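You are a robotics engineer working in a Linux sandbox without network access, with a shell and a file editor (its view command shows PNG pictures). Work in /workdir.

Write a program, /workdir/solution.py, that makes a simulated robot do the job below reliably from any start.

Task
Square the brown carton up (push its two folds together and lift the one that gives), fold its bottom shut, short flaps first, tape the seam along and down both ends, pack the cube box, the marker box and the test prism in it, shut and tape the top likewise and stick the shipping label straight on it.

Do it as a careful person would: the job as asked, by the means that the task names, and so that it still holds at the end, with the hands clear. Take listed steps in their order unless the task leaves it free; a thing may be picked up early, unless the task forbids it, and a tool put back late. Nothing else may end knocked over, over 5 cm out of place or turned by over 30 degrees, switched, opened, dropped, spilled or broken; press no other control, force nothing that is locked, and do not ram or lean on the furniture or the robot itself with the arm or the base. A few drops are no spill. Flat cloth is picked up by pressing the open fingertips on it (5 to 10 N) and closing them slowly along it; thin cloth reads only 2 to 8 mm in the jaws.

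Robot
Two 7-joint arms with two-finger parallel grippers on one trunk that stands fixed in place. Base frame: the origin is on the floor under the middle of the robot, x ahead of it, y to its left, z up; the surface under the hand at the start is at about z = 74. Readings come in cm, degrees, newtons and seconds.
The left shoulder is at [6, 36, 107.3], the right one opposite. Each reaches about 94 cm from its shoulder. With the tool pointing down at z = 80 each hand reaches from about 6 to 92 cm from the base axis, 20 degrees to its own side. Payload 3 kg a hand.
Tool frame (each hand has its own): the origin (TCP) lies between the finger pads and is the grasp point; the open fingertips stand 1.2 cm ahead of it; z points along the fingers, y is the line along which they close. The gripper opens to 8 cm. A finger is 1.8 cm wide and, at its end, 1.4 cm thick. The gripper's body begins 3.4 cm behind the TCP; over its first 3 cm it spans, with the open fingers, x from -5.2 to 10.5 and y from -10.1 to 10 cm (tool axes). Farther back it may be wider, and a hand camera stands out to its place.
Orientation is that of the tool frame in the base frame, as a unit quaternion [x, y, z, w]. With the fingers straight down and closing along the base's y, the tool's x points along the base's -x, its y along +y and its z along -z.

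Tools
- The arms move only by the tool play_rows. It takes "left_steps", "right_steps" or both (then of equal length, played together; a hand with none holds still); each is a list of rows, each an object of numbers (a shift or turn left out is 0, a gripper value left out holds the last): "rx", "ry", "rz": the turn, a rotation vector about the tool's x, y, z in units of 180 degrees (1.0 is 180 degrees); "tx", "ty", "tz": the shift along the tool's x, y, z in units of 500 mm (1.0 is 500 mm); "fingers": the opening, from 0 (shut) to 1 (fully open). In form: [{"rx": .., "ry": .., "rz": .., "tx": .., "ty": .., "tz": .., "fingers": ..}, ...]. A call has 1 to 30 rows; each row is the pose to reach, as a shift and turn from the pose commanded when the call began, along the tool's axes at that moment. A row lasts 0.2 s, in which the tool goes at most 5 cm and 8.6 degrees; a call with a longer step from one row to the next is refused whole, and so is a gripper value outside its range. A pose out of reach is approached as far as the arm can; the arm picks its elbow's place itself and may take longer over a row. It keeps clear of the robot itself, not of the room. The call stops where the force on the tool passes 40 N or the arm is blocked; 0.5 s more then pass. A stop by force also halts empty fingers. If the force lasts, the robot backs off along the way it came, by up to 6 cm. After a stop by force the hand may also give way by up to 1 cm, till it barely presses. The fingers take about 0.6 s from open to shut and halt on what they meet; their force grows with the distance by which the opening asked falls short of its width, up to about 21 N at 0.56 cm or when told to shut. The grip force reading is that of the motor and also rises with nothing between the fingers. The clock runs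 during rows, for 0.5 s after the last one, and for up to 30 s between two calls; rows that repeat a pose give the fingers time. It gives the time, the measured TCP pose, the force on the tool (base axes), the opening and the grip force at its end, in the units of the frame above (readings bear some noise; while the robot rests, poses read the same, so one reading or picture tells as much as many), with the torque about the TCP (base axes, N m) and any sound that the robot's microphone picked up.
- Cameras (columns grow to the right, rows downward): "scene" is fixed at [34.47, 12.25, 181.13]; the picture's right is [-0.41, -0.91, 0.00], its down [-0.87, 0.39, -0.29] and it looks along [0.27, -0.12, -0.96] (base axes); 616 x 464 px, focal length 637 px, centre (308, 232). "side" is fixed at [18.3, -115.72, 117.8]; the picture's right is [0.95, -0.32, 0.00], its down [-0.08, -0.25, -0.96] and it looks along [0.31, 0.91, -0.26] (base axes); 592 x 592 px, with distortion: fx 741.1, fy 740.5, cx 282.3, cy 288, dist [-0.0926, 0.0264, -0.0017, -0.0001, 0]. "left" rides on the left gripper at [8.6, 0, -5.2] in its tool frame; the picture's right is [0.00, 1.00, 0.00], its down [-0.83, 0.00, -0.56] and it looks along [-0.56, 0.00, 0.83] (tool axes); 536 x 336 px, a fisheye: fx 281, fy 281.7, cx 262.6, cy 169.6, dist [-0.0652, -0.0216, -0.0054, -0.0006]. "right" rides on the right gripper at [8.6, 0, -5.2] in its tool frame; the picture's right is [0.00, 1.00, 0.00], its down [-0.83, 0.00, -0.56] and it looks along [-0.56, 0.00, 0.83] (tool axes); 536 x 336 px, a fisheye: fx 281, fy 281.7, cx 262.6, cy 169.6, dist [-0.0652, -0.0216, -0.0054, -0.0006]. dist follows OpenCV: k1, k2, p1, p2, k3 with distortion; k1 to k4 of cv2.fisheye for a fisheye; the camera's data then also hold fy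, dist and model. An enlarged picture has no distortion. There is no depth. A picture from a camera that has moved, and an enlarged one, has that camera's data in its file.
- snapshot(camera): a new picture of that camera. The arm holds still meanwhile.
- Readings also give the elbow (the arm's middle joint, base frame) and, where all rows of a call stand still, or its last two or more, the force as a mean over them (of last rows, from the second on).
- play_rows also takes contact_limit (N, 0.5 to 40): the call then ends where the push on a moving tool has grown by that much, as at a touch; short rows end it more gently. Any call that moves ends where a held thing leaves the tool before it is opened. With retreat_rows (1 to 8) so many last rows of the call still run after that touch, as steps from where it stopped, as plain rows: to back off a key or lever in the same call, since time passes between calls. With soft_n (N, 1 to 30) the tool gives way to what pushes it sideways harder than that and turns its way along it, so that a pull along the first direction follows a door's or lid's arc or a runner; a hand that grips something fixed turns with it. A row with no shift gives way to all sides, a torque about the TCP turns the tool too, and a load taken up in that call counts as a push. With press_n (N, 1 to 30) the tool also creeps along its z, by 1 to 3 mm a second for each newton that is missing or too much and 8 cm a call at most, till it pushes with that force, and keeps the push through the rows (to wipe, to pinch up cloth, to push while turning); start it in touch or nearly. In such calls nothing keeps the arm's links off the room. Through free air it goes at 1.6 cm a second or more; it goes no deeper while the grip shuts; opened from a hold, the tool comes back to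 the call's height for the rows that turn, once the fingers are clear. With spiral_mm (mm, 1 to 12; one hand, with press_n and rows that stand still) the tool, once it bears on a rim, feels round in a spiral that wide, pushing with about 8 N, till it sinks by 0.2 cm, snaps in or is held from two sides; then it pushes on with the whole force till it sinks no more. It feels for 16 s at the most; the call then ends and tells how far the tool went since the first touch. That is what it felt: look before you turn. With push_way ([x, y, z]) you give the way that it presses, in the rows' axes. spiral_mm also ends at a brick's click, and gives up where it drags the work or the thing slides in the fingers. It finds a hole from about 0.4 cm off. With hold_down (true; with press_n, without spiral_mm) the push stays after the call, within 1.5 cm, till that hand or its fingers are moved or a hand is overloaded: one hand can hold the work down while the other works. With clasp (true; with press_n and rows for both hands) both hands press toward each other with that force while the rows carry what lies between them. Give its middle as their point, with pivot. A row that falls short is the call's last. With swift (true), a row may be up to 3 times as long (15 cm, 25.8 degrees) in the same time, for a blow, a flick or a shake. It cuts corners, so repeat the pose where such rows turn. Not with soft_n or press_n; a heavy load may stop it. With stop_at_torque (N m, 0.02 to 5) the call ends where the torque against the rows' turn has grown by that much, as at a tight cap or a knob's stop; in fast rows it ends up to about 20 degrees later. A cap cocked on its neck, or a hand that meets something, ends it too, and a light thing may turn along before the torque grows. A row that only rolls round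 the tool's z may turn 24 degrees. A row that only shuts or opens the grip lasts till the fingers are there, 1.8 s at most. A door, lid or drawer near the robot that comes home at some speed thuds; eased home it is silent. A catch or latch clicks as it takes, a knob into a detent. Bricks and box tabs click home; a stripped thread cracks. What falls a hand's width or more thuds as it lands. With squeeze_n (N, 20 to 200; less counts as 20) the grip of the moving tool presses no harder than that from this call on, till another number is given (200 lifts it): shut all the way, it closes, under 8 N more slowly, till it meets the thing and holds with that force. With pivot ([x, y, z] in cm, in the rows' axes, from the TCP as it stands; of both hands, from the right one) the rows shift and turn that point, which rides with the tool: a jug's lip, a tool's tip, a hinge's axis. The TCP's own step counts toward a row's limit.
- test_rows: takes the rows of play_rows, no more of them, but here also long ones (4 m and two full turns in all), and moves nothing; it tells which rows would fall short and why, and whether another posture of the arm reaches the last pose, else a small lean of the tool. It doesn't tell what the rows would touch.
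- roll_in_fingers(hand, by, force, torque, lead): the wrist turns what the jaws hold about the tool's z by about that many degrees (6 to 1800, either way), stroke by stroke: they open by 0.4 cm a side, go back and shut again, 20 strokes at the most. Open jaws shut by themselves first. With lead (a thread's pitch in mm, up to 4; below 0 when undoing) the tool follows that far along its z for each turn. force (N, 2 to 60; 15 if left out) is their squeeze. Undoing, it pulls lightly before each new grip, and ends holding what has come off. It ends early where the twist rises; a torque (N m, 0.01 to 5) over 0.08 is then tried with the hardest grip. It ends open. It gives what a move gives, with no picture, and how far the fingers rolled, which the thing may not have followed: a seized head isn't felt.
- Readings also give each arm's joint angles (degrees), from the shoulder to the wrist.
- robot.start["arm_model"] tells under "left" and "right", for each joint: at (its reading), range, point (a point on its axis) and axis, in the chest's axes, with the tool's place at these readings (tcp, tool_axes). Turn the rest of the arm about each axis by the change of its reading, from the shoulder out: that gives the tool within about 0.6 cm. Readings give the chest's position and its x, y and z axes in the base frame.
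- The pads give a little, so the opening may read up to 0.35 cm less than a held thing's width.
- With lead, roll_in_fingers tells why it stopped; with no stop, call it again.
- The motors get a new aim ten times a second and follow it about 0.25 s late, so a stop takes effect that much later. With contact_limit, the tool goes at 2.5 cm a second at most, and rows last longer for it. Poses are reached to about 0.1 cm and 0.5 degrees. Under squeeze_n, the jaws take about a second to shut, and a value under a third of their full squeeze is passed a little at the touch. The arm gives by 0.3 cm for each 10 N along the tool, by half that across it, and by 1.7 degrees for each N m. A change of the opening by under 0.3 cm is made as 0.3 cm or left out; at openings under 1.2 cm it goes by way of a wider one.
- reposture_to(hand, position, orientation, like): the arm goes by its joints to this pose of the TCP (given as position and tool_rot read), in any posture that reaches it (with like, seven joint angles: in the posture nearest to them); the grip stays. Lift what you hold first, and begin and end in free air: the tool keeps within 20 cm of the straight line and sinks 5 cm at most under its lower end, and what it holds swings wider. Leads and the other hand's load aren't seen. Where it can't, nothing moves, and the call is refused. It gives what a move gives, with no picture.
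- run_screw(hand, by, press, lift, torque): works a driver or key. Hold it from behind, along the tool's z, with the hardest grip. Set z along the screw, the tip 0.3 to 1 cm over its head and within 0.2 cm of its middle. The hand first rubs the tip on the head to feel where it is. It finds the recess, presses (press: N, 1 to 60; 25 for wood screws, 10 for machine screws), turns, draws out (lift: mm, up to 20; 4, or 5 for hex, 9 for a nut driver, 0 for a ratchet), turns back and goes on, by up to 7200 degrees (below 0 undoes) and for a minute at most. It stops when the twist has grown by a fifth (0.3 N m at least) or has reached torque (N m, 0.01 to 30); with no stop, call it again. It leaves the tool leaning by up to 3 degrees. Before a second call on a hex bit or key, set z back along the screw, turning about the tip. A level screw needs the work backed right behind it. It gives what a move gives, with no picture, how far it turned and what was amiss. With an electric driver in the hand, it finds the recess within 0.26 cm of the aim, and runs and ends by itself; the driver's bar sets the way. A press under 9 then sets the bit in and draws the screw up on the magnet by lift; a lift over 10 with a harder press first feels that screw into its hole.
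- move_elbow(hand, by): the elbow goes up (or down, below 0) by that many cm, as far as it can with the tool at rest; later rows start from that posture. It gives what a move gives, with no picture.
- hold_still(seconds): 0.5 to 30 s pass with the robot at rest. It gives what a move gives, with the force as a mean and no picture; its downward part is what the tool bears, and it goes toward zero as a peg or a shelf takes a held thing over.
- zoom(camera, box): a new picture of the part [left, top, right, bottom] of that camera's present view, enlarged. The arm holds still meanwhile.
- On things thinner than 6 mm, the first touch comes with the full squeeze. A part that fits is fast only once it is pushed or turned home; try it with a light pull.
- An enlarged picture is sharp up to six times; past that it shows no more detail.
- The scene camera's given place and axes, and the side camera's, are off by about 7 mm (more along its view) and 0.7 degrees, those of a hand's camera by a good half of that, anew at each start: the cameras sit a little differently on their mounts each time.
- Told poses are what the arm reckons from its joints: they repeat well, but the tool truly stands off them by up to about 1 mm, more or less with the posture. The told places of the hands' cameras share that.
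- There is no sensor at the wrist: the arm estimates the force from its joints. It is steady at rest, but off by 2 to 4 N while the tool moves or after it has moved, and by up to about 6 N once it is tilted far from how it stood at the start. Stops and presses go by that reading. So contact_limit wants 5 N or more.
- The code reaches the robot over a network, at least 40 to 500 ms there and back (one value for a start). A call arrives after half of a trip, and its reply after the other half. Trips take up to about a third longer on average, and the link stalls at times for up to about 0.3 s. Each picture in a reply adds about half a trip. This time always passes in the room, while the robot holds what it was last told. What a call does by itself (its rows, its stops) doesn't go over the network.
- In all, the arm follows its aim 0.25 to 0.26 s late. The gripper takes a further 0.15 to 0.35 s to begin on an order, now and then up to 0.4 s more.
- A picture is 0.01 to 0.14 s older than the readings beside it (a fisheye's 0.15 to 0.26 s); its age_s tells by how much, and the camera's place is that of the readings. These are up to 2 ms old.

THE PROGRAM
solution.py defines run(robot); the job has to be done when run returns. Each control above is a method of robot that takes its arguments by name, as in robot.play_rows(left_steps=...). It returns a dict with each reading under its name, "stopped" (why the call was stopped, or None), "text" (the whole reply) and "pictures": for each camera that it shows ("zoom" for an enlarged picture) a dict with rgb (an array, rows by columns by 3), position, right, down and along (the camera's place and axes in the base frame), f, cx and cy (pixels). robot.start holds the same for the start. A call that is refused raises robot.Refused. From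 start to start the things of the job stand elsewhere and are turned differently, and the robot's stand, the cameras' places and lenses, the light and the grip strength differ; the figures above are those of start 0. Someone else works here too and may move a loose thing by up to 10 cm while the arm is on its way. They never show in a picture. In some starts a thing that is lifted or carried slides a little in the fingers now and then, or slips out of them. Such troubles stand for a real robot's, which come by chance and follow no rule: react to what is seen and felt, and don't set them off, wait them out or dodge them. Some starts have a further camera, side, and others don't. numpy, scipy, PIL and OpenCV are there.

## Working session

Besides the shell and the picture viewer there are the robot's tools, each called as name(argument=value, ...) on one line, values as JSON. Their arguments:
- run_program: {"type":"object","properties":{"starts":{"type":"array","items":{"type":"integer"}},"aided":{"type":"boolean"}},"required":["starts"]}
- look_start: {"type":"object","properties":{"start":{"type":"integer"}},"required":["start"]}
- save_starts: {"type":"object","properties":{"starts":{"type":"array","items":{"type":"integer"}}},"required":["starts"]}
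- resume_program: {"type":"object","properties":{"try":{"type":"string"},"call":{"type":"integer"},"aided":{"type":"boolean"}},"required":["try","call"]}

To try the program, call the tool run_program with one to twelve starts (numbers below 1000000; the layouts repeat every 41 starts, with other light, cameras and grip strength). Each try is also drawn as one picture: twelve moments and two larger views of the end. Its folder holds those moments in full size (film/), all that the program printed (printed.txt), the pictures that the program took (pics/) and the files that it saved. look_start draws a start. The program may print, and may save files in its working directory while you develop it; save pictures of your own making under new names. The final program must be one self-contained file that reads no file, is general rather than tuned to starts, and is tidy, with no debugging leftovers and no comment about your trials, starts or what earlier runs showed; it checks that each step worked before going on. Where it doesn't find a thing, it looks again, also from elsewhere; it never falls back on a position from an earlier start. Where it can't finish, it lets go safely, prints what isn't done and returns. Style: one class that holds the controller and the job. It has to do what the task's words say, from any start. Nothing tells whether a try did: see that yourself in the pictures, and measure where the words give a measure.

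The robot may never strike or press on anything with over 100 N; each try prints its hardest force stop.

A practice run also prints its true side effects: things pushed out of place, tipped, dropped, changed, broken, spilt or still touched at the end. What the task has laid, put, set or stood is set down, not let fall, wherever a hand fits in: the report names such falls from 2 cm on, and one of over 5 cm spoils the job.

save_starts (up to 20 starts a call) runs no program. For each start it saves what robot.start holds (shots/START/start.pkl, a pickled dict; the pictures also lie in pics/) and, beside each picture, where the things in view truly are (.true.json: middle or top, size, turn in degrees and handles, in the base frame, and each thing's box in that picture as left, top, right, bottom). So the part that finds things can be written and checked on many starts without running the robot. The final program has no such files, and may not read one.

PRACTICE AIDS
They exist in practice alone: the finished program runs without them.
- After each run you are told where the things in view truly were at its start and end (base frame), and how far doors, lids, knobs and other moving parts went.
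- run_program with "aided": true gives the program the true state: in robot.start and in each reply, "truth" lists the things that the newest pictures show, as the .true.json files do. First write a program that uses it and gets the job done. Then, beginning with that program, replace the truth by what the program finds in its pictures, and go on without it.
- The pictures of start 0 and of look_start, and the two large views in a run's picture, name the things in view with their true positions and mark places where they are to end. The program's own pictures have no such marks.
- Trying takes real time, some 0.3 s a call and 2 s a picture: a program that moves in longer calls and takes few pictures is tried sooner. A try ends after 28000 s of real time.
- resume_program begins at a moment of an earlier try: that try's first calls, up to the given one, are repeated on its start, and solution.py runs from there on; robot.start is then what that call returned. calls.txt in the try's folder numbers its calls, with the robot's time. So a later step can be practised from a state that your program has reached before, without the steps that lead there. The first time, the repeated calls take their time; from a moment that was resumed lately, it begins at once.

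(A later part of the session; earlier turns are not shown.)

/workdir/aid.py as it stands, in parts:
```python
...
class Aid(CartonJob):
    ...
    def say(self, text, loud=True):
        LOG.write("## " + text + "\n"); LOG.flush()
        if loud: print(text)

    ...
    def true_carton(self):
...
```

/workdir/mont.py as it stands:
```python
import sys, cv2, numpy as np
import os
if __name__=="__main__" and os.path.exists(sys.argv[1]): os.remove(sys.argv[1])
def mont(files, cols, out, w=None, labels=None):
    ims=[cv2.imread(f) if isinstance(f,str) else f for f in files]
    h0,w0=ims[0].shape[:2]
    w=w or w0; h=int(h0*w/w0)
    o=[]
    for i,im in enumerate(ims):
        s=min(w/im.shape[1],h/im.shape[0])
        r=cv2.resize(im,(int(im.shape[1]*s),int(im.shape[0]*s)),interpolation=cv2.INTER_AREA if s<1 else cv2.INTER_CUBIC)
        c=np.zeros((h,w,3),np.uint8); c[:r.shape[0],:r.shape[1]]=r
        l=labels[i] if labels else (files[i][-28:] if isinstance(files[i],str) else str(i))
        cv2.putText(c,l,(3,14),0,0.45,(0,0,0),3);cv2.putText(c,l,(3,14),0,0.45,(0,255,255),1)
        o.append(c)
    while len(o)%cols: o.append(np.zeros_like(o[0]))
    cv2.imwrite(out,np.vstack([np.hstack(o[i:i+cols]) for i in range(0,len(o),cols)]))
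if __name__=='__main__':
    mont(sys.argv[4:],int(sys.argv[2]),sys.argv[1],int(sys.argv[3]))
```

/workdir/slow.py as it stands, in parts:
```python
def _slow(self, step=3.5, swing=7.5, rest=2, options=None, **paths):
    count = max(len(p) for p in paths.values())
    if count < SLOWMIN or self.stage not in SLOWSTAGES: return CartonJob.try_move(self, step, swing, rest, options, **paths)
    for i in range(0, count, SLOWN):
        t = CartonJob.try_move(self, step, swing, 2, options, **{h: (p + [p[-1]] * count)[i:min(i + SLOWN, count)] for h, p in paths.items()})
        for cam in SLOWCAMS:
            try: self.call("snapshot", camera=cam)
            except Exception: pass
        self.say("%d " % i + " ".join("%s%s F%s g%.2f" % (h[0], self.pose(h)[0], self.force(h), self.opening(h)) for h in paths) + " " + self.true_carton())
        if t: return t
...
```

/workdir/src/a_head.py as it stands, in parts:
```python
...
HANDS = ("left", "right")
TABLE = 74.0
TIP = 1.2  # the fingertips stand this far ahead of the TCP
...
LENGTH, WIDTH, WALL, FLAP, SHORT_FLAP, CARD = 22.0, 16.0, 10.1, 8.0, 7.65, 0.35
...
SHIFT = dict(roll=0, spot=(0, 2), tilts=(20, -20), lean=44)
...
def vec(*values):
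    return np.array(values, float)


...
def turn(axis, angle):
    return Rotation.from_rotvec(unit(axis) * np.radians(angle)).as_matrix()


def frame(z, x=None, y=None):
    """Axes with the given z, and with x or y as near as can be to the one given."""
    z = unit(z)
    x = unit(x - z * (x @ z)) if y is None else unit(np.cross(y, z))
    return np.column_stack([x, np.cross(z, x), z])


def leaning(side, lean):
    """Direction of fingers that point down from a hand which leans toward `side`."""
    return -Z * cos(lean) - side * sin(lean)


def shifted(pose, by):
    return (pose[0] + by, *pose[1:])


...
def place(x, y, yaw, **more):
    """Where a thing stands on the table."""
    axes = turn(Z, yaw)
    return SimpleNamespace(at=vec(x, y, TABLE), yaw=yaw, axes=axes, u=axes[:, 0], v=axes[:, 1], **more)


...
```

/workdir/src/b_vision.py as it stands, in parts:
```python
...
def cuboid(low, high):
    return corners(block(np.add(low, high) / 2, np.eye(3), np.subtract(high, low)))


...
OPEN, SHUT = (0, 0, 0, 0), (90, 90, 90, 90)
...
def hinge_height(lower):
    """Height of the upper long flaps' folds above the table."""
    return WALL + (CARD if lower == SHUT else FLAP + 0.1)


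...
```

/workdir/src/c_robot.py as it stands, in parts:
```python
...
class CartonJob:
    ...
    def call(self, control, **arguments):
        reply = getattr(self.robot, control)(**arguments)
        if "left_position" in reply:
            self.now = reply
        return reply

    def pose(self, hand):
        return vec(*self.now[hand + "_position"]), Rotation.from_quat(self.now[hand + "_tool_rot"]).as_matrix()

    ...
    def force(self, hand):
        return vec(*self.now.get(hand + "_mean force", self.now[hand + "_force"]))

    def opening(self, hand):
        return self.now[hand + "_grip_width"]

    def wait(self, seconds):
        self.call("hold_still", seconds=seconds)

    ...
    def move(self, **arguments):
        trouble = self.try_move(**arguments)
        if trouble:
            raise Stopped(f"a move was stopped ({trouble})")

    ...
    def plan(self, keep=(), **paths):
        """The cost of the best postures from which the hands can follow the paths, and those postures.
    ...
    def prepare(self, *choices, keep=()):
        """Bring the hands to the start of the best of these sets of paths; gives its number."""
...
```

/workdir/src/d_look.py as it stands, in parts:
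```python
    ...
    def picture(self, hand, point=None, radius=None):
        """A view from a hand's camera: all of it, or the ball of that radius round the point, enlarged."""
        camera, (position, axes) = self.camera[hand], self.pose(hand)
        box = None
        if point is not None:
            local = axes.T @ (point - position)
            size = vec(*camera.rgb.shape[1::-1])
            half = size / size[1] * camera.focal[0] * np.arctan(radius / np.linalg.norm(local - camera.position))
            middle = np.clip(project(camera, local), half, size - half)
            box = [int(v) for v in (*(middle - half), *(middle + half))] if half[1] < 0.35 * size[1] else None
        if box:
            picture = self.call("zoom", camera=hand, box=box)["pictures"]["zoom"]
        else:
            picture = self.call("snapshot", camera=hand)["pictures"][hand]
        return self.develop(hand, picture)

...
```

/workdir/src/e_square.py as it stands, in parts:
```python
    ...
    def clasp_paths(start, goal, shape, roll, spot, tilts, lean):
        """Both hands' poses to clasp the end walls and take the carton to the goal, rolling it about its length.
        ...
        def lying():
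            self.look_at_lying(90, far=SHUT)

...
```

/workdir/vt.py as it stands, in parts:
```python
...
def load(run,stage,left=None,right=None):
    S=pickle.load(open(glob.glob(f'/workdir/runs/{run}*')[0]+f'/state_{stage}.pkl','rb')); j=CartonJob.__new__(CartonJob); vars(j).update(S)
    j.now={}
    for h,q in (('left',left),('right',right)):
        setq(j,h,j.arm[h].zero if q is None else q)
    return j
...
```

run_program(starts=[0,7,34,1], aided=true)

```text
start 0: the program ran to its end; ended at 221 s after 94 calls; force stops 0; side effects: none; picture: runs/041_start0/film.png
truly, at the start (base frame, cm): brown carton middle [59.2, -11.2, 74.2], turned -86.0 degrees; cube box middle [45.8, 42.3, 75.5], turned -3.0 degrees; brown carton inside top [54.8, -11.6, 82.3], turned -86.0 degrees; marker box middle [51.3, 20.2, 75.7], turned 110.0 degrees; test prism middle [58.3, 35.9, 75.8], turned 150.0 degrees; shipping label middle [71.8, 23.9, 81.5], turned -61.0 degrees; brown carton left bottom flap middle [50.3, -8.9, 74.8], turned to 0.0 degrees (shut 90.0, open 0.0); brown carton front bottom flap middle [50.1, -11.9, 74.2], turned to 0.0 degrees (shut 90.0, open 0.0); brown carton left wall middle [59.0, -8.2, 74.8], turned to 2.0 degrees (shut 90.0, open 0.0); brown carton back bottom flap middle [51.3, -27.9, 75.1], turned to 0.0 degrees (shut 90.0, open 0.0); brown carton back wall middle [60.4, -27.2, 75.1], turned to 178.0 degrees (shut 90.0, open 0.0); brown carton right bottom flap middle [51.9, -30.8, 74.5], turned to -0.0 degrees (shut 90.0, open 0.0); brown carton right wall middle [60.7, -30.2, 74.5], turned to 2.0 degrees (shut 90.0, open 0.0); brown carton left top flap middle [67.7, -7.6, 74.8], turned to 0.0 degrees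 (shut 90.0, open 0.0); brown carton front top flap middle [68.3, -10.5, 74.2], turned to 0.0 degrees (shut 90.0, open 0.0); brown carton back top flap middle [69.5, -26.5, 75.1], turned to 0.0 degrees (shut 90.0, open 0.0)
truly, at the end (base frame, cm): brown carton middle [58.1, -12.1, 74.2], turned -89.0 degrees; cube box middle [45.8, 42.3, 75.5], turned -3.0 degrees; brown carton inside top [53.6, -12.2, 82.3], turned -89.0 degrees; marker box middle [51.3, 20.2, 75.7], turned 110.0 degrees; test prism middle [58.3, 35.9, 75.8], turned 150.0 degrees; shipping label middle [71.8, 23.9, 81.5], turned -61.0 degrees; brown carton back bottom flap middle [48.9, -12.0, 90.5], turned to 0.0 degrees (shut 90.0, open 0.0); brown carton right bottom flap middle [49.4, -23.2, 82.3], turned to 1.5 degrees (shut 90.0, open 0.0); brown carton left bottom flap middle [49.2, -1.0, 82.4], turned to 0.7 degrees (shut 90.0, open 0.0); brown carton back wall middle [58.1, -11.9, 90.5], turned to 89.3 degrees (shut 90.0, open 0.0); brown carton right wall middle [58.2, -23.2, 82.4], turned to 90.7 degrees (shut 90.0, open 0.0); brown carton left wall middle [58.0, -0.8, 82.4], turned to 90.7 degrees (shut 90.0, open 0.0); brown carton back top flap middle [67.2, -11.8, 90.5], turned to 0.0 degrees (shut 90.0, open 0.0); brown carton right top flap middle [66.9, -23.1, 82.4], turned to 0.0 degrees (shut 90.0, open 0.0); brown carton left top flap middle [66.7, -0.7, 82.4], turned to -0.0 degrees (shut 90.0, open 0.0)
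truly, parts that move: brown carton left bottom flap turns from 90 (shut) to 0 (open) degrees: 0 at the start, 0 to 0.7 on the way, 0.7 at the end; brown carton front bottom flap turns from 90 (shut) to 0 (open) degrees: 0 at the start, 0 to 0.3 on the way, 0.2 at the end; brown carton left wall turns from 90 (shut) to 0 (open) degrees: 2 at the start, 2 to 135 on the way, 90.7 at the end; brown carton back bottom flap turns from 90 (shut) to 0 (open) degrees: 0 at the start, 0 to 0 on the way, 0 at the end; brown carton back wall turns from 90 (shut) to 0 (open) degrees: 178 at the start, 45 to 178 on the way, 89.3 at the end; brown carton right bottom flap turns from 90 (shut) to 0 (open) degrees: -0 at the start, -0 to 1.5 on the way, 1.5 at the end; brown carton right wall turns from 90 (shut) to 0 (open) degrees: 2 at the start, 2 to 135 on the way, 90.7 at the end; brown carton left top flap turns from 90 (shut) to 0 (open) degrees: 0 at the start, 0 to 0 on the way, -0 at the end
tab 34 52 -72 leaf [78.4 -9. ] cam [ 0.3  0.2 -0.2  0.1 -0.   0.1] [-0.3  0.1  0.1 -0.4  0.1 -0.2] carton:[0.1 0. ]0 pe gun:[0.6 0.1]1  label:[-0.2  0.1]-0 er box:[0.  0.1]-1  prism:[-0.   0.2]-0 be box:[-0.1  0.3]-0
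== survey call 11 t 13 cpu 4
saw [ 59.4 -11.1] y-85.9 o2.5 f[] s1.00 | C[59.2, -11.2, 74.2] y-86 t0 I[54.8, -11.6, 82.3] w[] b-,-0,0,- t-,-,-,- 
== room call 26 t 39 cpu 1
saw [ 59.4 -11.5] y-85.4 o92.1 f[] s0.93 | C[59.3, -11.7, 74.2] y-85 t0 I[54.9, -12.1, 82.3] w[91.8] b-,0,0,-0 t-,0,0,-0 
== square call 42 t 109 cpu 1
saw [ 58.7 -11.7] y-89.3 o90.4 f[] s0.91 | C[58.7, -12.0, 74.2] y-89 t0 I[54.2, -12.0, 82.3] w[90.3] b-,1,0,0 t-,0,0,-0 
saw [ 58.5 -11.7] y-89.7 o90.8 f[] s0.92 | C[58.4, -12.0, 74.2] y-90 t0 I[53.9, -12.1, 82.3] w[90.7] b-,1,0,1 t-,0,0,-0 
saw [ 58.3 -11.7] y-89.3 o90.4 f[] s0.89 | C[58.2, -12.0, 74.2] y-89 t0 I[53.8, -12.0, 82.3] w[90.2] b-,1,0,1 t-,0,0,-0 
saw [ 58.1 -11.8] y-89.5 o90.9 f[] s0.92 | C[58.1, -12.1, 74.2] y-89 t0 I[53.6, -12.2, 82.3] w[90.7] b-,2,0,1 t-,0,0,-0 
FAILED in stand call 94: the carton could not be moved

start 7: the program ran to its end; ended at 227 s after 110 calls; force stops 0; side effects: none; picture: runs/041_start7/film.png
truly, at the start (base frame, cm): brown carton middle [71.6, -15.6, 74.2], turned -69.0 degrees; cube box middle [57.1, 12.4, 75.5], turned 123.0 degrees; brown carton inside top [67.5, -17.2, 82.3], turned -69.0 degrees; marker box middle [71.5, 9.9, 75.7], turned -45.0 degrees; test prism middle [68.3, 27.1, 75.8], turned 138.0 degrees; shipping label middle [84.6, 23.3, 81.5], turned -109.0 degrees; brown carton left bottom flap middle [62.4, -15.9, 74.8], turned to 0.0 degrees (shut 90.0, open 0.0); brown carton front bottom flap middle [63.1, -18.9, 74.2], turned to 0.0 degrees (shut 90.0, open 0.0); brown carton left wall middle [70.6, -12.8, 74.8], turned to 2.0 degrees (shut 90.0, open 0.0); brown carton back bottom flap middle [68.8, -33.8, 75.1], turned to 0.0 degrees (shut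 90.0, open 0.0); brown carton right bottom flap middle [70.2, -36.5, 74.5], turned to -0.0 degrees (shut 90.0, open 0.0); brown carton back wall middle [77.3, -30.6, 75.1], turned to 178.0 degrees (shut 90.0, open 0.0); brown carton left top flap middle [78.7, -9.7, 74.8], turned to 0.0 degrees (shut 90.0, open 0.0); brown carton front top flap middle [80.2, -12.4, 74.2], turned to 0.0 degrees (shut 90.0, open 0.0); label feeder middle [87.1, 22.4, 77.7], turned -109.0 degrees; brown carton back top flap middle [85.8, -27.4, 75.1], turned to 0.0 degrees (shut 90.0, open 0.0)
truly, at the end (base frame, cm): brown carton middle [69.3, -20.0, 74.2], turned -90.0 degrees; cube box middle [57.1, 12.4, 75.5], turned 123.0 degrees; brown carton inside top [64.8, -20.0, 82.3], turned -90.0 degrees; marker box middle [71.5, 9.9, 75.7], turned -45.0 degrees; test prism middle [68.3, 27.1, 75.8], turned 138.0 degrees; shipping label middle [84.6, 23.3, 81.5], turned -109.0 degrees; brown carton back bottom flap middle [60.2, -20.0, 90.5], turned to 0.0 degrees (shut 90.0, open 0.0); brown carton back wall middle [69.3, -20.0, 90.5], turned to 90.1 degrees (shut 90.0, open 0.0); brown carton right bottom flap middle [60.6, -31.1, 82.3], turned to 1.0 degrees (shut 90.0, open 0.0); brown carton right wall middle [69.3, -31.1, 82.4], turned to 89.9 degrees (shut 90.0, open 0.0); brown carton back top flap middle [78.4, -20.0, 90.5], turned to 0.0 degrees (shut 90.0, open 0.0); brown carton left bottom flap middle [60.5, -8.8, 82.4], turned to 0.8 degrees (shut 90.0, open 0.0); brown carton right top flap middle [78.1, -31.1, 82.3], turned to 0.0 degrees (shut 90.0, open 0.0); brown carton left wall middle [69.3, -8.8, 82.4], turned to 89.9 degrees (shut 90.0, open 0.0); brown carton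 front bottom flap middle [60.2, -20.0, 74.2], turned to 0.1 degrees (shut 90.0, open 0.0)
truly, parts that move: brown carton left bottom flap turns from 90 (shut) to 0 (open) degrees: 0 at the start, 0 to 0.8 on the way, 0.8 at the end; brown carton front bottom flap turns from 90 (shut) to 0 (open) degrees: 0 at the start, 0 to 0.2 on the way, 0.1 at the end; brown carton left wall turns from 90 (shut) to 0 (open) degrees: 2 at the start, 2 to 135 on the way, 89.9 at the end; brown carton back bottom flap turns from 90 (shut) to 0 (open) degrees: 0 at the start, 0 to 0 on the way, 0 at the end; brown carton right bottom flap turns from 90 (shut) to 0 (open) degrees: -0 at the start, -0 to 1 on the way, 1 at the end; brown carton back wall turns from 90 (shut) to 0 (open) degrees: 178 at the start, 45 to 178 on the way, 90.1 at the end; brown carton left top flap turns from 90 (shut) to 0 (open) degrees: 0 at the start, 0 to 0 on the way, -0 at the end; brown carton front top flap turns from 90 (shut) to 0 (open) degrees: 0 at the start, 0 to 0.1 on the way, 0.1 at the end
tab 48 48 -77 leaf [ 95.1 -22.2] cam [-0.1 -0.1 -0.1  0.1 -0.1 -0. ] [-0.5  0.2  0.9 -0.1  0.5  0.1] carton:[ 0.1 -0. ]-0 pe gun:-  label:[-0.1 -0. ]0 er box:[ 0. -0.]1  prism:[-0.1  0.2]1 be box:[ 0.3 -0.4]1
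== survey call 11 t 12 cpu 4
saw [ 71.8 -15.5] y-69.4 o2.2 f[] s0.99 | C[71.6, -15.6, 74.2] y-69 t0 I[67.5, -17.2, 82.3] w[] b-,-,0,- t-,-,-,- 
saw [ 72.4 -15.9] y-70.1 o2.4 f[] s0.99 | C[72.3, -16.0, 74.2] y-70 t0 I[68.1, -17.6, 82.3] w[] b-,-,0,- t-,-,-,- 
== room call 41 t 59 cpu 2
saw [ 72.5 -16.2] y-69.4 o91.7 f[] s0.90 | C[72.4, -16.4, 74.2] y-70 t0 I[68.2, -17.9, 82.3] w[91.3] b-,0,0,-0 t-,-,0,- 
== square call 58 t 128 cpu 1
saw [ 70.6 -19.7] y-89.8 o88.9 f[] s0.94 | C[70.6, -19.9, 74.2] y-90 t0 I[66.1, -19.9, 82.3] w[89.4] b0,0,0,0 t-,0,0,- 
saw [ 70.2 -19.7] y-89.5 o89.6 f[] s0.93 | C[70.1, -20.0, 74.2] y-90 t0 I[65.6, -20.0, 82.3] w[90.0] b0,1,0,1 t-,0,0,- 
saw [ 69.8 -19.8] y-90.0 o89.9 f[] s0.95 | C[69.7, -20.0, 74.2] y-90 t0 I[65.3, -20.0, 82.3] w[90.4] b0,1,0,1 t-,0,0,- 
saw [ 69.3 -19.7] y-89.8 o89.5 f[] s0.94 | C[69.3, -20.0, 74.2] y-90 t0 I[64.8, -20.0, 82.3] w[89.9] b0,1,0,1 t-,0,0,- 
FAILED in stand call 110: the carton could not be moved

start 34: the program ran to its end; ended at 355 s after 140 calls; force stops 0; side effects: none; picture: runs/041_start34/film.png
truly, at the start (base frame, cm): brown carton middle [50.2, -4.2, 74.2], turned -89.0 degrees; cube box middle [31.5, 7.1, 75.5], turned 51.0 degrees; brown carton inside top [45.7, -4.3, 82.3], turned -89.0 degrees; marker box middle [41.9, 14.7, 75.7], turned 106.0 degrees; test prism middle [36.3, 29.3, 75.8], turned -48.0 degrees; shipping label middle [62.5, 16.6, 81.5], turned -114.0 degrees; brown carton back wall middle [50.5, -20.2, 75.1], turned to 178.0 degrees (shut 90.0, open 0.0); label feeder middle [64.9, 15.5, 77.7], turned -114.0 degrees; brown carton back bottom flap middle [41.4, -20.4, 75.1], turned to 0.0 degrees (shut 90.0, open 0.0); brown carton back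 top flap middle [59.6, -20.0, 75.1], turned to 0.0 degrees (shut 90.0, open 0.0); brown carton right wall middle [50.6, -23.2, 74.5], turned to 2.0 degrees (shut 90.0, open 0.0); brown carton left wall middle [50.1, -1.2, 74.8], turned to 2.0 degrees (shut 90.0, open 0.0); brown carton front bottom flap middle [41.0, -4.4, 74.2], turned to 0.0 degrees (shut 90.0, open 0.0); brown carton front top flap middle [59.3, -4.0, 74.2], turned to 0.0 degrees (shut 90.0, open 0.0); brown carton right bottom flap middle [41.8, -23.4, 74.5], turned to -0.0 degrees (shut 90.0, open 0.0); brown carton right top flap middle [59.3, -23.0, 74.5], turned to -0.0 degrees (shut 90.0, open 0.0)
truly, at the end (base frame, cm): brown carton middle [53.5, -20.1, 74.2], turned -90.0 degrees; cube box middle [31.5, 7.1, 75.5], turned 51.0 degrees; brown carton inside top [49.0, -20.1, 82.3], turned -90.0 degrees; marker box middle [41.9, 14.7, 75.7], turned 106.0 degrees; test prism middle [36.3, 29.3, 75.8], turned -48.0 degrees; shipping label middle [62.5, 16.6, 81.5], turned -114.0 degrees; brown carton back bottom flap middle [44.3, -19.9, 90.5], turned to 0.0 degrees (shut 90.0, open 0.0); brown carton back wall middle [53.5, -19.9, 90.5], turned to 89.4 degrees (shut 90.0, open 0.0); brown carton right bottom flap middle [44.7, -31.1, 82.3], turned to 1.4 degrees (shut 90.0, open 0.0); brown carton right wall middle [53.5, -31.2, 82.4], turned to 90.6 degrees (shut 90.0, open 0.0); brown carton back top flap middle [62.6, -19.9, 90.5], turned to 0.1 degrees (shut 90.0, open 0.0); brown carton left bottom flap middle [44.7, -8.9, 82.4], turned to 1.4 degrees (shut 90.0, open 0.0); brown carton right top flap middle [62.2, -31.2, 82.4], turned to 0.0 degrees (shut 90.0, open 0.0); brown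 carton left wall middle [53.4, -8.8, 82.4], turned to 90.6 degrees (shut 90.0, open 0.0); brown carton front bottom flap middle [44.3, -20.1, 74.2], turned to 0.9 degrees (shut 90.0, open 0.0)
truly, parts that move: brown carton back wall turns from 90 (shut) to 0 (open) degrees: 178 at the start, 45 to 178 on the way, 89.4 at the end; brown carton back bottom flap turns from 90 (shut) to 0 (open) degrees: 0 at the start, 0 to 0 on the way, 0 at the end; brown carton back top flap turns from 90 (shut) to 0 (open) degrees: 0 at the start, 0 to 0.1 on the way, 0.1 at the end; brown carton right wall turns from 90 (shut) to 0 (open) degrees: 2 at the start, 2 to 135 on the way, 90.6 at the end; brown carton left wall turns from 90 (shut) to 0 (open) degrees: 2 at the start, 2 to 135 on the way, 90.6 at the end; brown carton front bottom flap turns from 90 (shut) to 0 (open) degrees: 0 at the start, 0 to 1 on the way, 0.9 at the end; brown carton front top flap turns from 90 (shut) to 0 (open) degrees: 0 at the start, 0 to 0.7 on the way, 0.7 at the end; brown carton right bottom flap turns from 90 (shut) to 0 (open) degrees: -0 at the start, -0 to 3.6 on the way, 1.4 at the end
tab 25 47 -76 leaf [ 73.9 -16.9] cam [ 0.1  0.  -0.   0.2  0.   0.3] [ 0.5  0.1 -0.5 -0.5  0.1 -0.1] carton:[-0.1 -0. ]0 pe gun:[ 0.5 -0. ]0  label:[-0.1  0.1]0 er box:[-0.1  0.1]-1  prism:[0.  0.3]2 be box:[-0.1  0.3]0
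== survey call 11 t 16 cpu 4
saw [50.2 -4.2] y-89.1 o2.7 f[] s0.99 | C[50.2, -4.2, 74.2] y-89 t0 I[45.7, -4.3, 82.3] w[2.0] b0,-0,0,0 t-,-,-,- 
saw [ 49.2 -10. ] y-90.6 o2.6 f[] s0.99 | C[49.2, -10.0, 74.2] y-90 t0 I[44.7, -10.0, 82.3] w[2.0] b-,0,0,0 t-,-,-,- 
== room call 37 t 71 cpu 2
saw [ 49.3 -10.3] y-90.2 o90.8 f[] s0.90 | C[49.3, -10.5, 74.2] y-90 t0 I[44.8, -10.4, 82.3] w[91.1] b-,0,0,-0 t-,0,0,-0 
== square call 53 t 146 cpu 1
saw [ 49.3 -19.8] y-89.9 o88.6 f[] s0.88 | C[49.3, -19.9, 74.2] y-90 t0 I[44.8, -19.9, 82.3] w[89.3] b0,0,0,-0 t-,0,0,-0 
LOST C[54.3, -19.6, 74.2] y-90 t0 I[49.8, -19.6, 82.3] w[88.7] b1,1,0,2 t-,0,0,- 
saw [ 54.3 -19.6] y-90.1 o88.2 f[] s0.92 | C[54.3, -19.6, 74.2] y-90 t0 I[49.8, -19.6, 82.3] w[88.7] b1,1,0,2 t-,0,0,- 
saw [ 54.3 -20.2] y-89.8 o90.7 f[] s0.91 | C[54.2, -20.2, 74.2] y-90 t0 I[49.7, -20.3, 82.3] w[91.2] b1,1,0,2 t-,0,0,- 
saw [ 53.9 -19.8] y-89.9 o89.4 f[] s0.91 | C[53.9, -19.9, 74.2] y-90 t0 I[49.4, -19.9, 82.3] w[90.0] b1,1,0,2 t-,0,0,- 
saw [ 53.8 -20.1] y-89.7 o90.8 f[] s0.92 | C[53.8, -20.2, 74.2] y-90 t0 I[49.3, -20.3, 82.3] w[91.3] b1,1,0,2 t-,0,0,- 
saw [ 53.4 -20. ] y-89.9 o90.0 f[] s0.89 | C[53.5, -20.1, 74.2] y-90 t0 I[49.0, -20.1, 82.3] w[90.6] b1,1,0,1 t-,0,0,- 
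FAILED in stand call 140: the carton could not be moved

start 1: the program ran to its end; ended at 282 s after 128 calls; force stops 0; side effects: none; picture: runs/041_start1/film.png
truly, at the start (base frame, cm): brown carton middle [64.1, -9.6, 74.2], turned -77.0 degrees; cube box middle [60.9, 10.4, 75.5], turned 113.0 degrees; brown carton inside top [59.8, -10.7, 82.3], turned -77.0 degrees; marker box middle [77.4, 16.1, 75.7], turned -13.0 degrees; test prism middle [61.5, 29.4, 75.8], turned 125.0 degrees; shipping label middle [75.8, 30.3, 81.5], turned -108.0 degrees; brown carton back bottom flap middle [58.9, -27.3, 75.1], turned to 0.0 degrees (shut 90.0, open 0.0); brown carton back wall middle [67.8, -25.2, 75.1], turned to 178.0 degrees (shut 90.0, open 0.0); brown carton right bottom flap middle [60.0, -30.1, 74.5], turned to -0.0 degrees (shut 90.0, open 0.0); brown carton right wall middle [68.5, -28.2, 74.5], turned to 2.0 degrees (shut 90.0, open 0.0); brown carton back top flap middle [76.7, -23.1, 75.1], turned to 0.0 degrees (shut 90.0, open 0.0); brown carton front bottom flap middle [55.2, -11.7, 74.2], turned to 0.0 degrees (shut 90.0, open 0.0); brown carton right top flap middle [77.0, -26.1, 74.5], turned to -0.0 degrees (shut 90.0, open 0.0); brown carton left bottom flap middle [54.9, -8.7, 74.8], turned to 0.0 degrees (shut 90.0, open 0.0); brown carton left wall middle [63.4, -6.7, 74.8], turned to 2.0 degrees (shut 90.0, open 0.0); red tape gun middle [74.6, -46.8, 76.9], turned 24.0 degrees
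truly, at the end (base frame, cm): brown carton middle [72.2, -11.9, 74.2], turned -90.0 degrees; cube box middle [60.9, 10.4, 75.5], turned 113.0 degrees; brown carton inside top [67.8, -11.9, 82.3], turned -90.0 degrees; marker box middle [77.4, 16.1, 75.7], turned -13.0 degrees; test prism middle [61.5, 29.4, 75.8], turned 125.0 degrees; shipping label middle [75.8, 30.3, 81.5], turned -108.0 degrees; brown carton back bottom flap middle [63.1, -11.9, 90.5], turned to 0.0 degrees (shut 90.0, open 0.0); brown carton right bottom flap middle [63.5, -23.0, 82.3], turned to 1.5 degrees (shut 90.0, open 0.0); brown carton left bottom flap middle [63.5, -0.8, 82.4], turned to 1.3 degrees (shut 90.0, open 0.0); brown carton back wall middle [72.2, -11.9, 90.5], turned to 90.0 degrees (shut 90.0, open 0.0); brown carton right wall middle [72.2, -23.1, 82.4], turned to 90.0 degrees (shut 90.0, open 0.0); brown carton left wall middle [72.2, -0.7, 82.4], turned to 90.0 degrees (shut 90.0, open 0.0); brown carton back top flap middle [81.4, -11.9, 90.5], turned to 0.0 degrees (shut 90.0, open 0.0); brown carton right top flap middle [81.0, -23.1, 82.3], turned to 0.0 degrees (shut 90.0, open 0.0); brown carton left top flap middle [81.0, -0.7, 82.4], turned to -0.0 degrees (shut 90.0, open 0.0)
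truly, parts that move: brown carton back bottom flap turns from 90 (shut) to 0 (open) degrees: 0 at the start, 0 to 0 on the way, 0 at the end; brown carton back wall turns from 90 (shut) to 0 (open) degrees: 178 at the start, 45 to 178 on the way, 90 at the end; brown carton right bottom flap turns from 90 (shut) to 0 (open) degrees: -0 at the start, -0 to 4.8 on the way, 1.5 at the end; brown carton right wall turns from 90 (shut) to 0 (open) degrees: 2 at the start, 2 to 135 on the way, 90 at the end; brown carton back top flap turns from 90 (shut) to 0 (open) degrees: 0 at the start, 0 to 0 on the way, 0 at the end; brown carton front bottom flap turns from 90 (shut) to 0 (open) degrees: 0 at the start, 0 to 1.1 on the way, 1.1 at the end; brown carton right top flap turns from 90 (shut) to 0 (open) degrees: -0 at the start, -0 to -0 on the way, 0 at the end; brown carton left bottom flap turns from 90 (shut) to 0 (open) degrees: 0 at the start, 0 to 4.7 on the way, 1.3 at the end
tab 52 47 -72 leaf [91.2 -8.2] cam [ 0.1  0.2  0.4  0.1 -0.2  0.1] [ 0.  -0.3 -0.3  0.1 -0.2 -0.1] carton:[ 0.2 -0. ]-0 pe gun:-  label:[0.  0.2]-0 er box:[0.3 0.2]-0  prism:[0.2 0.3]1 be box:[ 0.4 -0.2]-1
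== survey call 11 t 14 cpu 4
saw [64.3 -9.5] y-77.1 o2.4 f[] s0.99 | C[64.1, -9.6, 74.2] y-77 t0 I[59.8, -10.7, 82.3] w[2.0] b-,-0,0,- t-,-,-,- 
saw [ 67.4 -10. ] y-89.8 o2.5 f[] s0.96 | C[67.2, -10.1, 74.2] y-90 t0 I[62.7, -10.1, 82.3] w[2.0] b-,0,0,- t-,-,-,- 
== room call 36 t 60 cpu 2
saw [ 67.4 -10.3] y-89.3 o91.1 f[] s0.91 | C[67.2, -10.5, 74.2] y-89 t0 I[62.8, -10.6, 82.3] w[91.5] b-,0,0,-0 t-,0,0,-0 
== square call 52 t 129 cpu 1
LOST C[72.8, -10.5, 74.2] y-88 t0 I[68.3, -10.6, 82.3] w[85.0] b-,1,0,1 t-,0,0,-0 
saw [ 72.9 -10.3] y-88.2 o84.5 f[] s0.90 | C[72.8, -10.5, 74.2] y-88 t0 I[68.3, -10.6, 82.3] w[85.0] b-,1,0,1 t-,0,0,-0 
saw [ 72.6 -11.8] y-89.9 o89.9 f[] s0.91 | C[72.5, -12.0, 74.2] y-90 t0 I[68.0, -12.1, 82.3] w[90.5] b-,2,0,1 t-,0,0,-0 
saw [ 72.5 -11.8] y-89.9 o89.9 f[] s0.91 | C[72.4, -12.0, 74.2] y-90 t0 I[67.9, -12.0, 82.3] w[90.3] b-,2,0,1 t-,0,0,-0 
saw [ 72.4 -11.7] y-89.9 o89.9 f[] s0.90 | C[72.3, -12.0, 74.2] y-90 t0 I[67.9, -12.0, 82.3] w[90.6] b-,2,0,1 t-,0,0,-0 
saw [ 72.4 -11.7] y-90.0 o89.5 f[] s0.92 | C[72.2, -11.9, 74.2] y-90 t0 I[67.8, -11.9, 82.3] w[90.0] b-,2,0,1 t-,0,0,-0 
FAILED in stand call 128: the carton could not be moved
```

```bash
cd /workdir && sed -n '/== square/,$p' runs/041_start0/log.txt | cut -c1-190 | sed 's/q\[[^]]*\]//g' | head -14;  sed -n '/== square/,$p' runs/041_start1/log.txt | cut -c1-220 | sed 's/q\[[^]]*\]//g' | head -16
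```

```text
## == square call 42 t 109 cpu 1
## plan ['left', 'right'] 2.0 [array([  23,   20,   -5,  117,   61,   59, -100]), array([  17,   13,  -20,  129,   71,   55, -158])]
43 repo t112 l[58.   6.7 93.5] F[-0.3  0.1 -0.8] g5.00  r[ 40.2 -33.  115. ] F[0.3 0.4 1. ] g4.01 
44 repo t116 l[58.   6.7 93.5] F[-0.4  1.  -0.1] g5.00  r[ 60.7 -28.9  93.6] F[-0.1  3.2  2.7] g4.01 
45 play t118 l[58.3  2.3 84.6] F[-0.4  1.1 -0.4] g4.01  r[ 60.3 -24.6  84.6] F[1.5 2.6 2.1] g4.01 
46 play t120 l[58.5  1.6 84.6] F[-0.5  5.7 -0.6] g4.01  r[ 60.3 -24.   84.6] F[ 2.3 -1.9  1.8] g4.01 
47 play t124 l[53.   0.8 85.6] F[ 0.3  5.8 -0.1] g4.01  r[ 52.8 -24.8  85.6] F[ 2.9 -1.6  2.1] g4.01 
48 play t126 l[53.   0.7 84.5] F[-1.1  7.4  1.3] g4.01  r[ 52.8 -24.9  84.6] F[ 0.9 -1.6  4.3] g4.01 
49 play t127 l[52.9  2.3 84.7] F[-2.2  0.8 -0.3] g4.01  r[ 52.8 -26.4  84.5] F[1.5 3.4 2.5] g4.01 
50 play t129 l[52.9  5.8 93.6] F[-0.4  0.8 -1. ] g4.01  r[ 52.7 -29.9  93.5] F[2.4 3.3 1.6] g4.01 
51 repo t132 l[ 40.2  13.  115. ] F[-0.3  0.5  0.1] g4.01  r[ 52.7 -29.9  93.5] F[0.9 3.  2. ] g4.01 
52 repo t135 l[ 40.2  13.  115. ] F[0.  0.7 0.2] g4.01  r[ 40.2 -33.  115. ] F[0.3 1.8 0.1] g4.01 
53 hold t136 l[ 40.2  13.  115. ] F[-0.6  0.5  0.7] g4.01  r[ 40.2 -33.  115. ] F[0.1 1.4 0.6] g4.01 
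## saw [ 58.7 -11.7] y-89.3 o90.4 f[] s0.91 | C[58.7, -12.0, 74.2] y-89 t0 I[54.2, -12.0, 82.3] w[90.3] b-,1,0,0 t-,0,0,-0 
## == square call 52 t 129 cpu 1
## plan ['left', 'right'] 2.3 [array([ 3, 40,  7, 94, 69, 79, 91]), array([ -5,  42,  -7,  89,  62, 100,  84])]
53 repo t134 l[67.   7.7 94.1] F[-0.7 -1.8  1. ] g5.00  r[ 53.7 -33.  115. ] F[0.6 1.7 0.7] g4.00 
54 repo t138 l[67.   7.7 94.1] F[ 0.1 -0.4  0.8] g5.00  r[ 67.4 -28.   94.1] F[1.2 1.1 3.2] g4.00 
55 play t141 l[67.   3.3 85.1] F[ 0.1 -2.   0. ] g4.00  r[ 67.4 -23.6  85. ] F[1.  0.5 2.6] g4.00 
56 play t143 l[67.1  2.7 85. ] F[1.  4.8 1.1] g4.00  r[ 67.5 -23.   85. ] F[-0.5 -5.6  2.2] g4.00 
57 play t149 l[65.1  0.7 88. ] F[1.3 2.1 3.9] g4.00  r[ 65.1 -24.7  87.9] F[ 0.2 -2.2  9.6] g4.03 
58 play t151 l[65.   0.7 86.9] F[0.2 3.7 5.2] g4.03  r[ 65.1 -24.7  86.9] F[-0.8 -1.4  5. ] g4.03 
59 play t153 l[65.   2.3 86.8] F[ 0.9 -3.1 -0.2] g4.00  r[ 65.  -26.3  86.8] F[1.1 4.  1.6] g4.00 
60 play t154 l[65.   5.8 95.9] F[ 1.3 -2.3 -0.4] g4.00  r[ 65.1 -29.8  95.8] F[1.6 2.  0.2] g4.00 
61 repo t157 l[ 57.2   4.9 105.6] F[-0.5 -3.6 -1.2] g4.00  r[ 65.1 -29.8  95.8] F[ 2.   2.1 -0.1] g4.00 
62 repo t159 l[ 53.7  13.  115. ] F[-0.7 -0.2 -1.4] g4.00  r[ 65.1 -29.8  95.8] F[ 2.   2.9 -0.5] g4.00 
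63 repo t161 l[ 53.7  13.  115. ] F[ 0.  -1.2 -0.4] g4.00  r[ 65.  -44.2 131.1] F[0.  3.7 0.7] g4.00 
64 repo t163 l[ 53.7  13.  115. ] F[ 0.2 -0.8 -0.4] g4.00  r[ 52.  -23.9 128.6] F[0.3 1.  2.1] g4.00 
65 repo t164 l[ 53.7  13.  115. ] F[-0.1 -0.6 -0.5] g4.00  r[ 53.7 -33.  115. ] F[1.2 1.9 1.7] g4.00 
66 hold t165 l[ 53.7  13.  115. ] F[-0.2 -0.3 -0.5] g4.00  r[ 53.7 -33.  115. ] F[2. 2. 2.] g4.00 
```

```bash
cd /workdir && cat > ex1.py <<'E'

def _ex(self):
    start = self.carton; goal = self.rolling_place
    paths = self.clasp_paths(start, goal, start.shape, **SHIFT)
    self.prepare(paths)
    self.move(step=2, **{h: p[:3] for h, p in paths.items()})
    def rep(tag, cam="side"):
        self.wait(0.5); self.call("snapshot", camera="scene")
        self.say(tag + " " + " ".join("%s%s F%s g%.2f" % (h[0], self.pose(h)[0], self.force(h), self.opening(h)) for h in HANDS) + " " + self.true_carton())
    rep("free")
    for more in (0, 0.3, 0.7):
        P = {h: shifted(paths[h][3], s * more * start.u) for h, s in zip(HANDS, (1, -1))}
        self.move(step=0.3, **{h: [P[h]] for h in HANDS}); rep("sq %.1f" % more)
        self.move(step=0.5, **{h: [shifted(P[h], 2 * Z)] for h in HANDS}); rep("up")
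        for h in HANDS: self.call("snapshot", camera=h)
        self.move(step=0.5, **{h: [shifted(P[h], 2 * Z - 2 * start.v)] for h in HANDS}); rep("side")
        self.move(step=0.5, **{h: [P[h]] for h in HANDS}); rep("down")
Aid.stand_up = _ex
E
./mk from=041_start0:square first=stand last=stand ex1.py
```

```text
resume 041_start0 call 42
```

resume_program(try="041_start0", call=42, aided=true)

```text
start 0: the program ran to its end; ended at 163 s after 47 calls; force stops 0; side effects: parcel right is still touched; parcel left is still touched; picture: runs/042_start0/film.png
truly, at the start (base frame, cm): brown carton middle [59.2, -11.2, 74.2], turned -86.0 degrees; cube box middle [45.8, 42.3, 75.5], turned -3.0 degrees; brown carton inside top [54.8, -11.6, 82.3], turned -86.0 degrees; marker box middle [51.3, 20.2, 75.7], turned 110.0 degrees; test prism middle [58.3, 35.9, 75.8], turned 150.0 degrees; shipping label middle [71.8, 23.9, 81.5], turned -61.0 degrees; brown carton left bottom flap middle [50.3, -8.9, 74.8], turned to 0.0 degrees (shut 90.0, open 0.0); brown carton front bottom flap middle [50.1, -11.9, 74.2], turned to 0.0 degrees (shut 90.0, open 0.0); brown carton left wall middle [59.0, -8.2, 74.8], turned to 2.0 degrees (shut 90.0, open 0.0); brown carton back bottom flap middle [51.3, -27.9, 75.1], turned to 0.0 degrees (shut 90.0, open 0.0); brown carton back wall middle [60.4, -27.2, 75.1], turned to 178.0 degrees (shut 90.0, open 0.0); brown carton right bottom flap middle [51.9, -30.8, 74.5], turned to -0.0 degrees (shut 90.0, open 0.0); brown carton right wall middle [60.7, -30.2, 74.5], turned to 2.0 degrees (shut 90.0, open 0.0); brown carton left top flap middle [67.7, -7.6, 74.8], turned to 0.0 degrees (shut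 90.0, open 0.0); brown carton front top flap middle [68.3, -10.5, 74.2], turned to 0.0 degrees (shut 90.0, open 0.0); brown carton back top flap middle [69.5, -26.5, 75.1], turned to 0.0 degrees (shut 90.0, open 0.0)
truly, at the end (base frame, cm): brown carton middle [60.5, -10.0, 77.0], turned -85.0 degrees; cube box middle [45.8, 42.3, 75.5], turned -3.0 degrees; brown carton inside top [55.8, -8.4, 84.9], turned -85.0 degrees; marker box middle [51.3, 20.2, 75.7], turned 110.0 degrees; test prism middle [58.3, 35.9, 75.8], turned 150.0 degrees; shipping label middle [71.8, 23.9, 81.5], turned -61.0 degrees; brown carton left wall middle [59.6, -0.4, 82.3], turned to 67.0 degrees (shut 90.0, open 0.0); brown carton right wall middle [61.6, -21.9, 87.8], turned to 67.0 degrees (shut 90.0, open 0.0); brown carton right bottom flap middle [52.8, -22.7, 87.8], turned to 0.0 degrees (shut 90.0, open 0.0); brown carton left bottom flap middle [50.9, -1.2, 82.3], turned to -0.0 degrees (shut 90.0, open 0.0); brown carton left top flap middle [68.3, 0.4, 82.3], turned to -0.0 degrees (shut 90.0, open 0.0); brown carton right top flap middle [70.3, -21.1, 87.8], turned to 0.0 degrees (shut 90.0, open 0.0); brown carton back wall middle [60.7, -12.2, 93.1], turned to 113.0 degrees (shut 90.0, open 0.0); brown carton back bottom flap middle [51.6, -13.1, 93.1], turned to 0.0 degrees (shut 90.0, open 0.0); brown carton front bottom flap middle [51.4, -10.9, 77.0], turned to 0.2 degrees (shut 90.0, open 0.0); brown carton front top flap middle [69.6, -9.2, 77.0], turned to 0.1 degrees (shut 90.0, open 0.0)
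truly, parts that move: brown carton left bottom flap turns from 90 (shut) to 0 (open) degrees: 0 at the start, 0 to 0 on the way, -0 at the end; brown carton front bottom flap turns from 90 (shut) to 0 (open) degrees: 0 at the start, 0 to 0.3 on the way, 0.2 at the end; brown carton left wall turns from 90 (shut) to 0 (open) degrees: 2 at the start, 2 to 135 on the way, 67 at the end; brown carton back bottom flap turns from 90 (shut) to 0 (open) degrees: 0 at the start, 0 to 0 on the way, 0 at the end; brown carton back wall turns from 90 (shut) to 0 (open) degrees: 178 at the start, 45 to 178 on the way, 113 at the end; brown carton right bottom flap turns from 90 (shut) to 0 (open) degrees: -0 at the start, -0 to -0 on the way, 0 at the end; brown carton right wall turns from 90 (shut) to 0 (open) degrees: 2 at the start, 2 to 135 on the way, 67 at the end; brown carton left top flap turns from 90 (shut) to 0 (open) degrees: 0 at the start, 0 to 0 on the way, -0 at the end
free l[58.4  2.3 84.6] F[-0.9  1.4 -0.3] g4.01 r[ 60.4 -24.6  84.7] F[1.7 1.7 2.1] g4.01 C[59.3, -11.7, 74.2] y-85 t0 I[54.9, -12.1, 82.3] w[91.8] b0,0,0,-0 t-,0,0,-0 
sq 0.0 l[58.5  1.6 84.6] F[-1.7  6.2 -0.8] g4.01 r[ 60.3 -24.   84.7] F[ 2.3 -3.1  1.6] g4.01 C[59.3, -11.1, 74.2] y-86 t0 I[54.8, -11.4, 82.3] w[89.4] b-,0,0,-0 t0,0,0,-0 
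up l[58.4  1.6 86.5] F[-0.5  5.2 -0.6] g4.01 r[ 60.4 -24.   86.7] F[ 2.3 -3.   2. ] g4.01 C[59.3, -11.0, 74.2] y-85 t0 I[54.8, -11.4, 82.3] w[89.3] b-,0,0,-0 t0,0,0,-0 
side l[56.4  1.4 86.5] F[ 1.1  7.1 -0.2] g4.01 r[ 58.4 -24.1  86.7] F[ 3.5 -3.7  2.4] g4.01 C[59.2, -11.0, 74.2] y-86 t0 I[54.8, -11.4, 82.3] w[89.2] b0,0,0,-0 t-,0,0,-0 
down l[58.5  1.6 84.6] F[-3.3  6.6  0.7] g4.01 r[ 60.4 -24.   84.7] F[ 1.  -4.2  1.4] g4.01 C[59.2, -11.0, 74.2] y-85 t0 I[54.8, -11.4, 82.3] w[89.1] b-,0,0,-0 t0,0,0,-0 
sq 0.3 l[58.6  1.6 84.6] F[-3.3 13.   0.6] g4.01 r[ 60.4 -24.   84.7] F[ 1.7 -9.3  1.3] g4.01 C[59.2, -11.0, 74.2] y-85 t0 I[54.8, -11.4, 82.3] w[88.9] b-,0,0,-0 t0,0,0,-0 
up l[58.6  1.6 86.5] F[-0.6 11.6 -2. ] g4.01 r[ 60.3 -24.   86.7] F[ 2.3 -8.6  0.1] g4.01 C[59.2, -11.0, 74.2] y-85 t0 I[54.8, -11.3, 82.3] w[89.0] b-,0,0,-0 t0,0,0,-0 
side l[56.6  1.4 86.5] F[-0.7 12.8  0.5] g4.01 r[ 58.4 -24.1  86.7] F[ 3.6 -9.4  0.9] g4.01 C[59.1, -10.9, 74.2] y-85 t0 I[54.6, -11.3, 82.3] w[88.8] b0,0,0,-0 t-,0,0,-0 
down l[58.6  1.5 84.6] F[-2.7 12.8  1.2] g4.01 r[ 60.4 -24.   84.7] F[ 1.5 -8.1  1.8] g4.01 C[59.1, -11.0, 74.2] y-85 t0 I[54.6, -11.3, 82.3] w[88.6] b-,0,0,-0 t0,0,0,-0 
sq 0.7 l[58.7  1.5 84.5] F[-3.2 19.7  1.3] g4.01 r[ 60.4 -24.   84.7] F[  2.2 -14.9   1.3] g4.01 C[59.1, -11.0, 74.2] y-86 t0 I[54.6, -11.3, 82.4] w[88.4] b-,0,0,-0 t0,0,0,-0 
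up l[58.7  1.6 86.6] F[-2.8 19.1 -0.4] g4.01 r[ 60.3 -24.   86.8] F[  3.2 -14.   -0.4] g4.01 C[59.1, -10.9, 74.2] y-86 t0 I[54.6, -11.2, 82.4] w[88.3] b-,0,0,-0 t0,0,0,-0 
side l[56.6  0.6 86.6] F[-1.7  6.5  0.3] g4.01 r[ 58.2 -23.2  86.7] F[ 1.4 -1.8  2.5] g4.01 C[59.0, -9.8, 77.5] y-86 t17 I[54.4, -7.7, 85.3] w[63.8] b0,0,0,-0 t-,0,0,-0 
down l[58.5  0.9 84.6] F[-2.6  9.   1.6] g3.99 r[ 60.2 -23.3  84.8] F[ 1.  -4.9  4.1] g4.01 C[60.5, -10.0, 77.0] y-85 t15 I[55.8, -8.4, 84.9] w[67.0] b0,0,0,-0 t0,0,-,-0 
== stand call 89 t 163 cpu 1
```

```bash
cd /workdir && cat > ex1.py <<'E'

def _ex(self):
    c = self.carton
    def rep(tag):
        self.wait(0.5); self.call("snapshot", camera="scene")
        self.say(tag + " " + " ".join("%s%s F%s g%.2f" % (h[0], self.pose(h)[0], self.force(h), self.opening(h)) for h in HANDS) + " " + self.true_carton().split(" b")[0])
    def pad(out, off, tau=20, w=8, depth=2.0):
        R = frame(leaning(out, tau), x=-c.v)
        s = np.sign(R[:, 1] @ out)
        return c.at + out * (11.35 + off) + Z * (16.7 - depth) + R @ (0, -s * w / 2, -TIP), R, w
    def tip(lean):
        def f(out, off):
            R = frame(leaning(out, lean), x=Z)
            return c.at + out * (11.35 + off) + Z * 14.5 + R @ (-0.9, 0, -TIP), R, 3
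        return f
    for name, f in (("pad", pad), ("tip90", tip(90)), ("tip82", tip(82))):
        P = {h: [shifted(f(o, 2), 8 * Z), f(o, 1.2), f(o, -0.45)] for h, o in zip(HANDS, (-c.u, c.u))}
        self.prepare(P)
        self.move(step=2, **{h: p[:2] for h, p in P.items()}); rep(name)
        self.move(step=0.3, **{h: p[2:] for h, p in P.items()}); rep("sq")
        self.move(step=0.5, **{h: [shifted(p[2], 2 * Z)] for h, p in P.items()}); rep("up")
        self.move(step=0.5, **{h: [shifted(p[2], 2 * Z - 2 * c.v)] for h, p in P.items()}); rep("side")
        self.move(step=0.5, **{h: [shifted(p[2], 2 * Z), p[2]] for h, p in P.items()})
        self.move(step=1.5, **{h: p[1::-1] for h, p in P.items()})
Aid.stand_up = _ex
E
./mk from=041_start0:square first=stand last=stand ex1.py
cat > /tmp/t3.py <<'E'
import sys; sys.path.insert(0,'/workdir')
from vt import *
from multiprocessing import Pool
j=load('039_start1','square',[16,-10,8,119,6,64,-37],[6,-17,-4,127,6,66,-59]); j.things={}
def standing_paths(lying, goal, far):
        half = WIDTH / 2 + CARD
        middle = lying.at + Z * half
        pinch = vec(0, -11.3, half - CARD / 2)
        hull = cuboid((-11.4, -WALL / 2 - FLAP, -half), (11.4, hinge_height(far) - WALL / 2, half))
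        def path(dip, camera):
            def pose(share, lift):
                axes = turn(Z, lying.yaw + (goal.yaw - lying.yaw) * share) @ turn(X, -90 * min(1, share * 1.2))
                at = middle + (goal.at - middle) * share
                at[2] = TABLE - (hull @ axes.T)[:, 2].min() + lift
                return at + axes @ pinch, axes @ turn(X, -dip * max(0, 1 - share * 3)) @ frame(Y, x=camera)
            grasp = pose(0, 0)
            before = shifted(grasp, -5 * grasp[1][:, 2])
            return [shifted(before, 4 * Z), before, grasp,
                    *(pose(share, 1.5 * min(1, share * 4)) for share in np.linspace(0, 1, 13)[1:]), pose(1, 0)]
        return [path(dip, camera) for dip in (10, 25) for camera in (X, -X)]
def f(a):
    x,y,yaw=a
    return [min(999,j.plan(right=p)[0]) for p in standing_paths(place(x,y,yaw),place(x,-10,-50),OPEN)]
if __name__=='__main__':
  A=[(x,y,yaw) for x in (47,54,62,70) for y in (-20,-10) for yaw in (-50,-35,-20,0)]
  with Pool(2) as P: R=P.map(f,A)
  for i in range(0,len(A),4): print(A[i][:2],' | '.join('%3.0f %3.0f %3.0f %3.0f'%tuple(r) for r in R[i:i+4]))
E
python /tmp/t3.py
```

```text
resume 041_start0 call 42
(47, -20)  61 554  82 999 |  22  81  30 127 |  44  17  29  16 |  13   1   9   1
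(47, -10) 999 999 999 999 |  24 387  14 392 |  18  17  17  22 |  12   1   7   1
(54, -20) 183 325  13 111 |  11  11  14  13 |   6   1   4   1 |   4   1   2   1
(54, -10) 999 999  41  84 |  19  25   3  15 |   7   1   3   1 |   4   1   2   1
(62, -20) 243  15   7   4 |   8   1   3   1 |   5   1   2   1 |   4   1   2   1
(62, -10) 999  33  15   7 |  11   1   5   1 |   6   1   2   1 |   3   1   2   1
(70, -20)  19   3   8   3 |   9   1   2   1 |   6   1   2   1 |   5   1   2   1
(70, -10) 999  10   9   3 |   9   1   2   1 |   6   1   2   1 |   4   1   2   1
```

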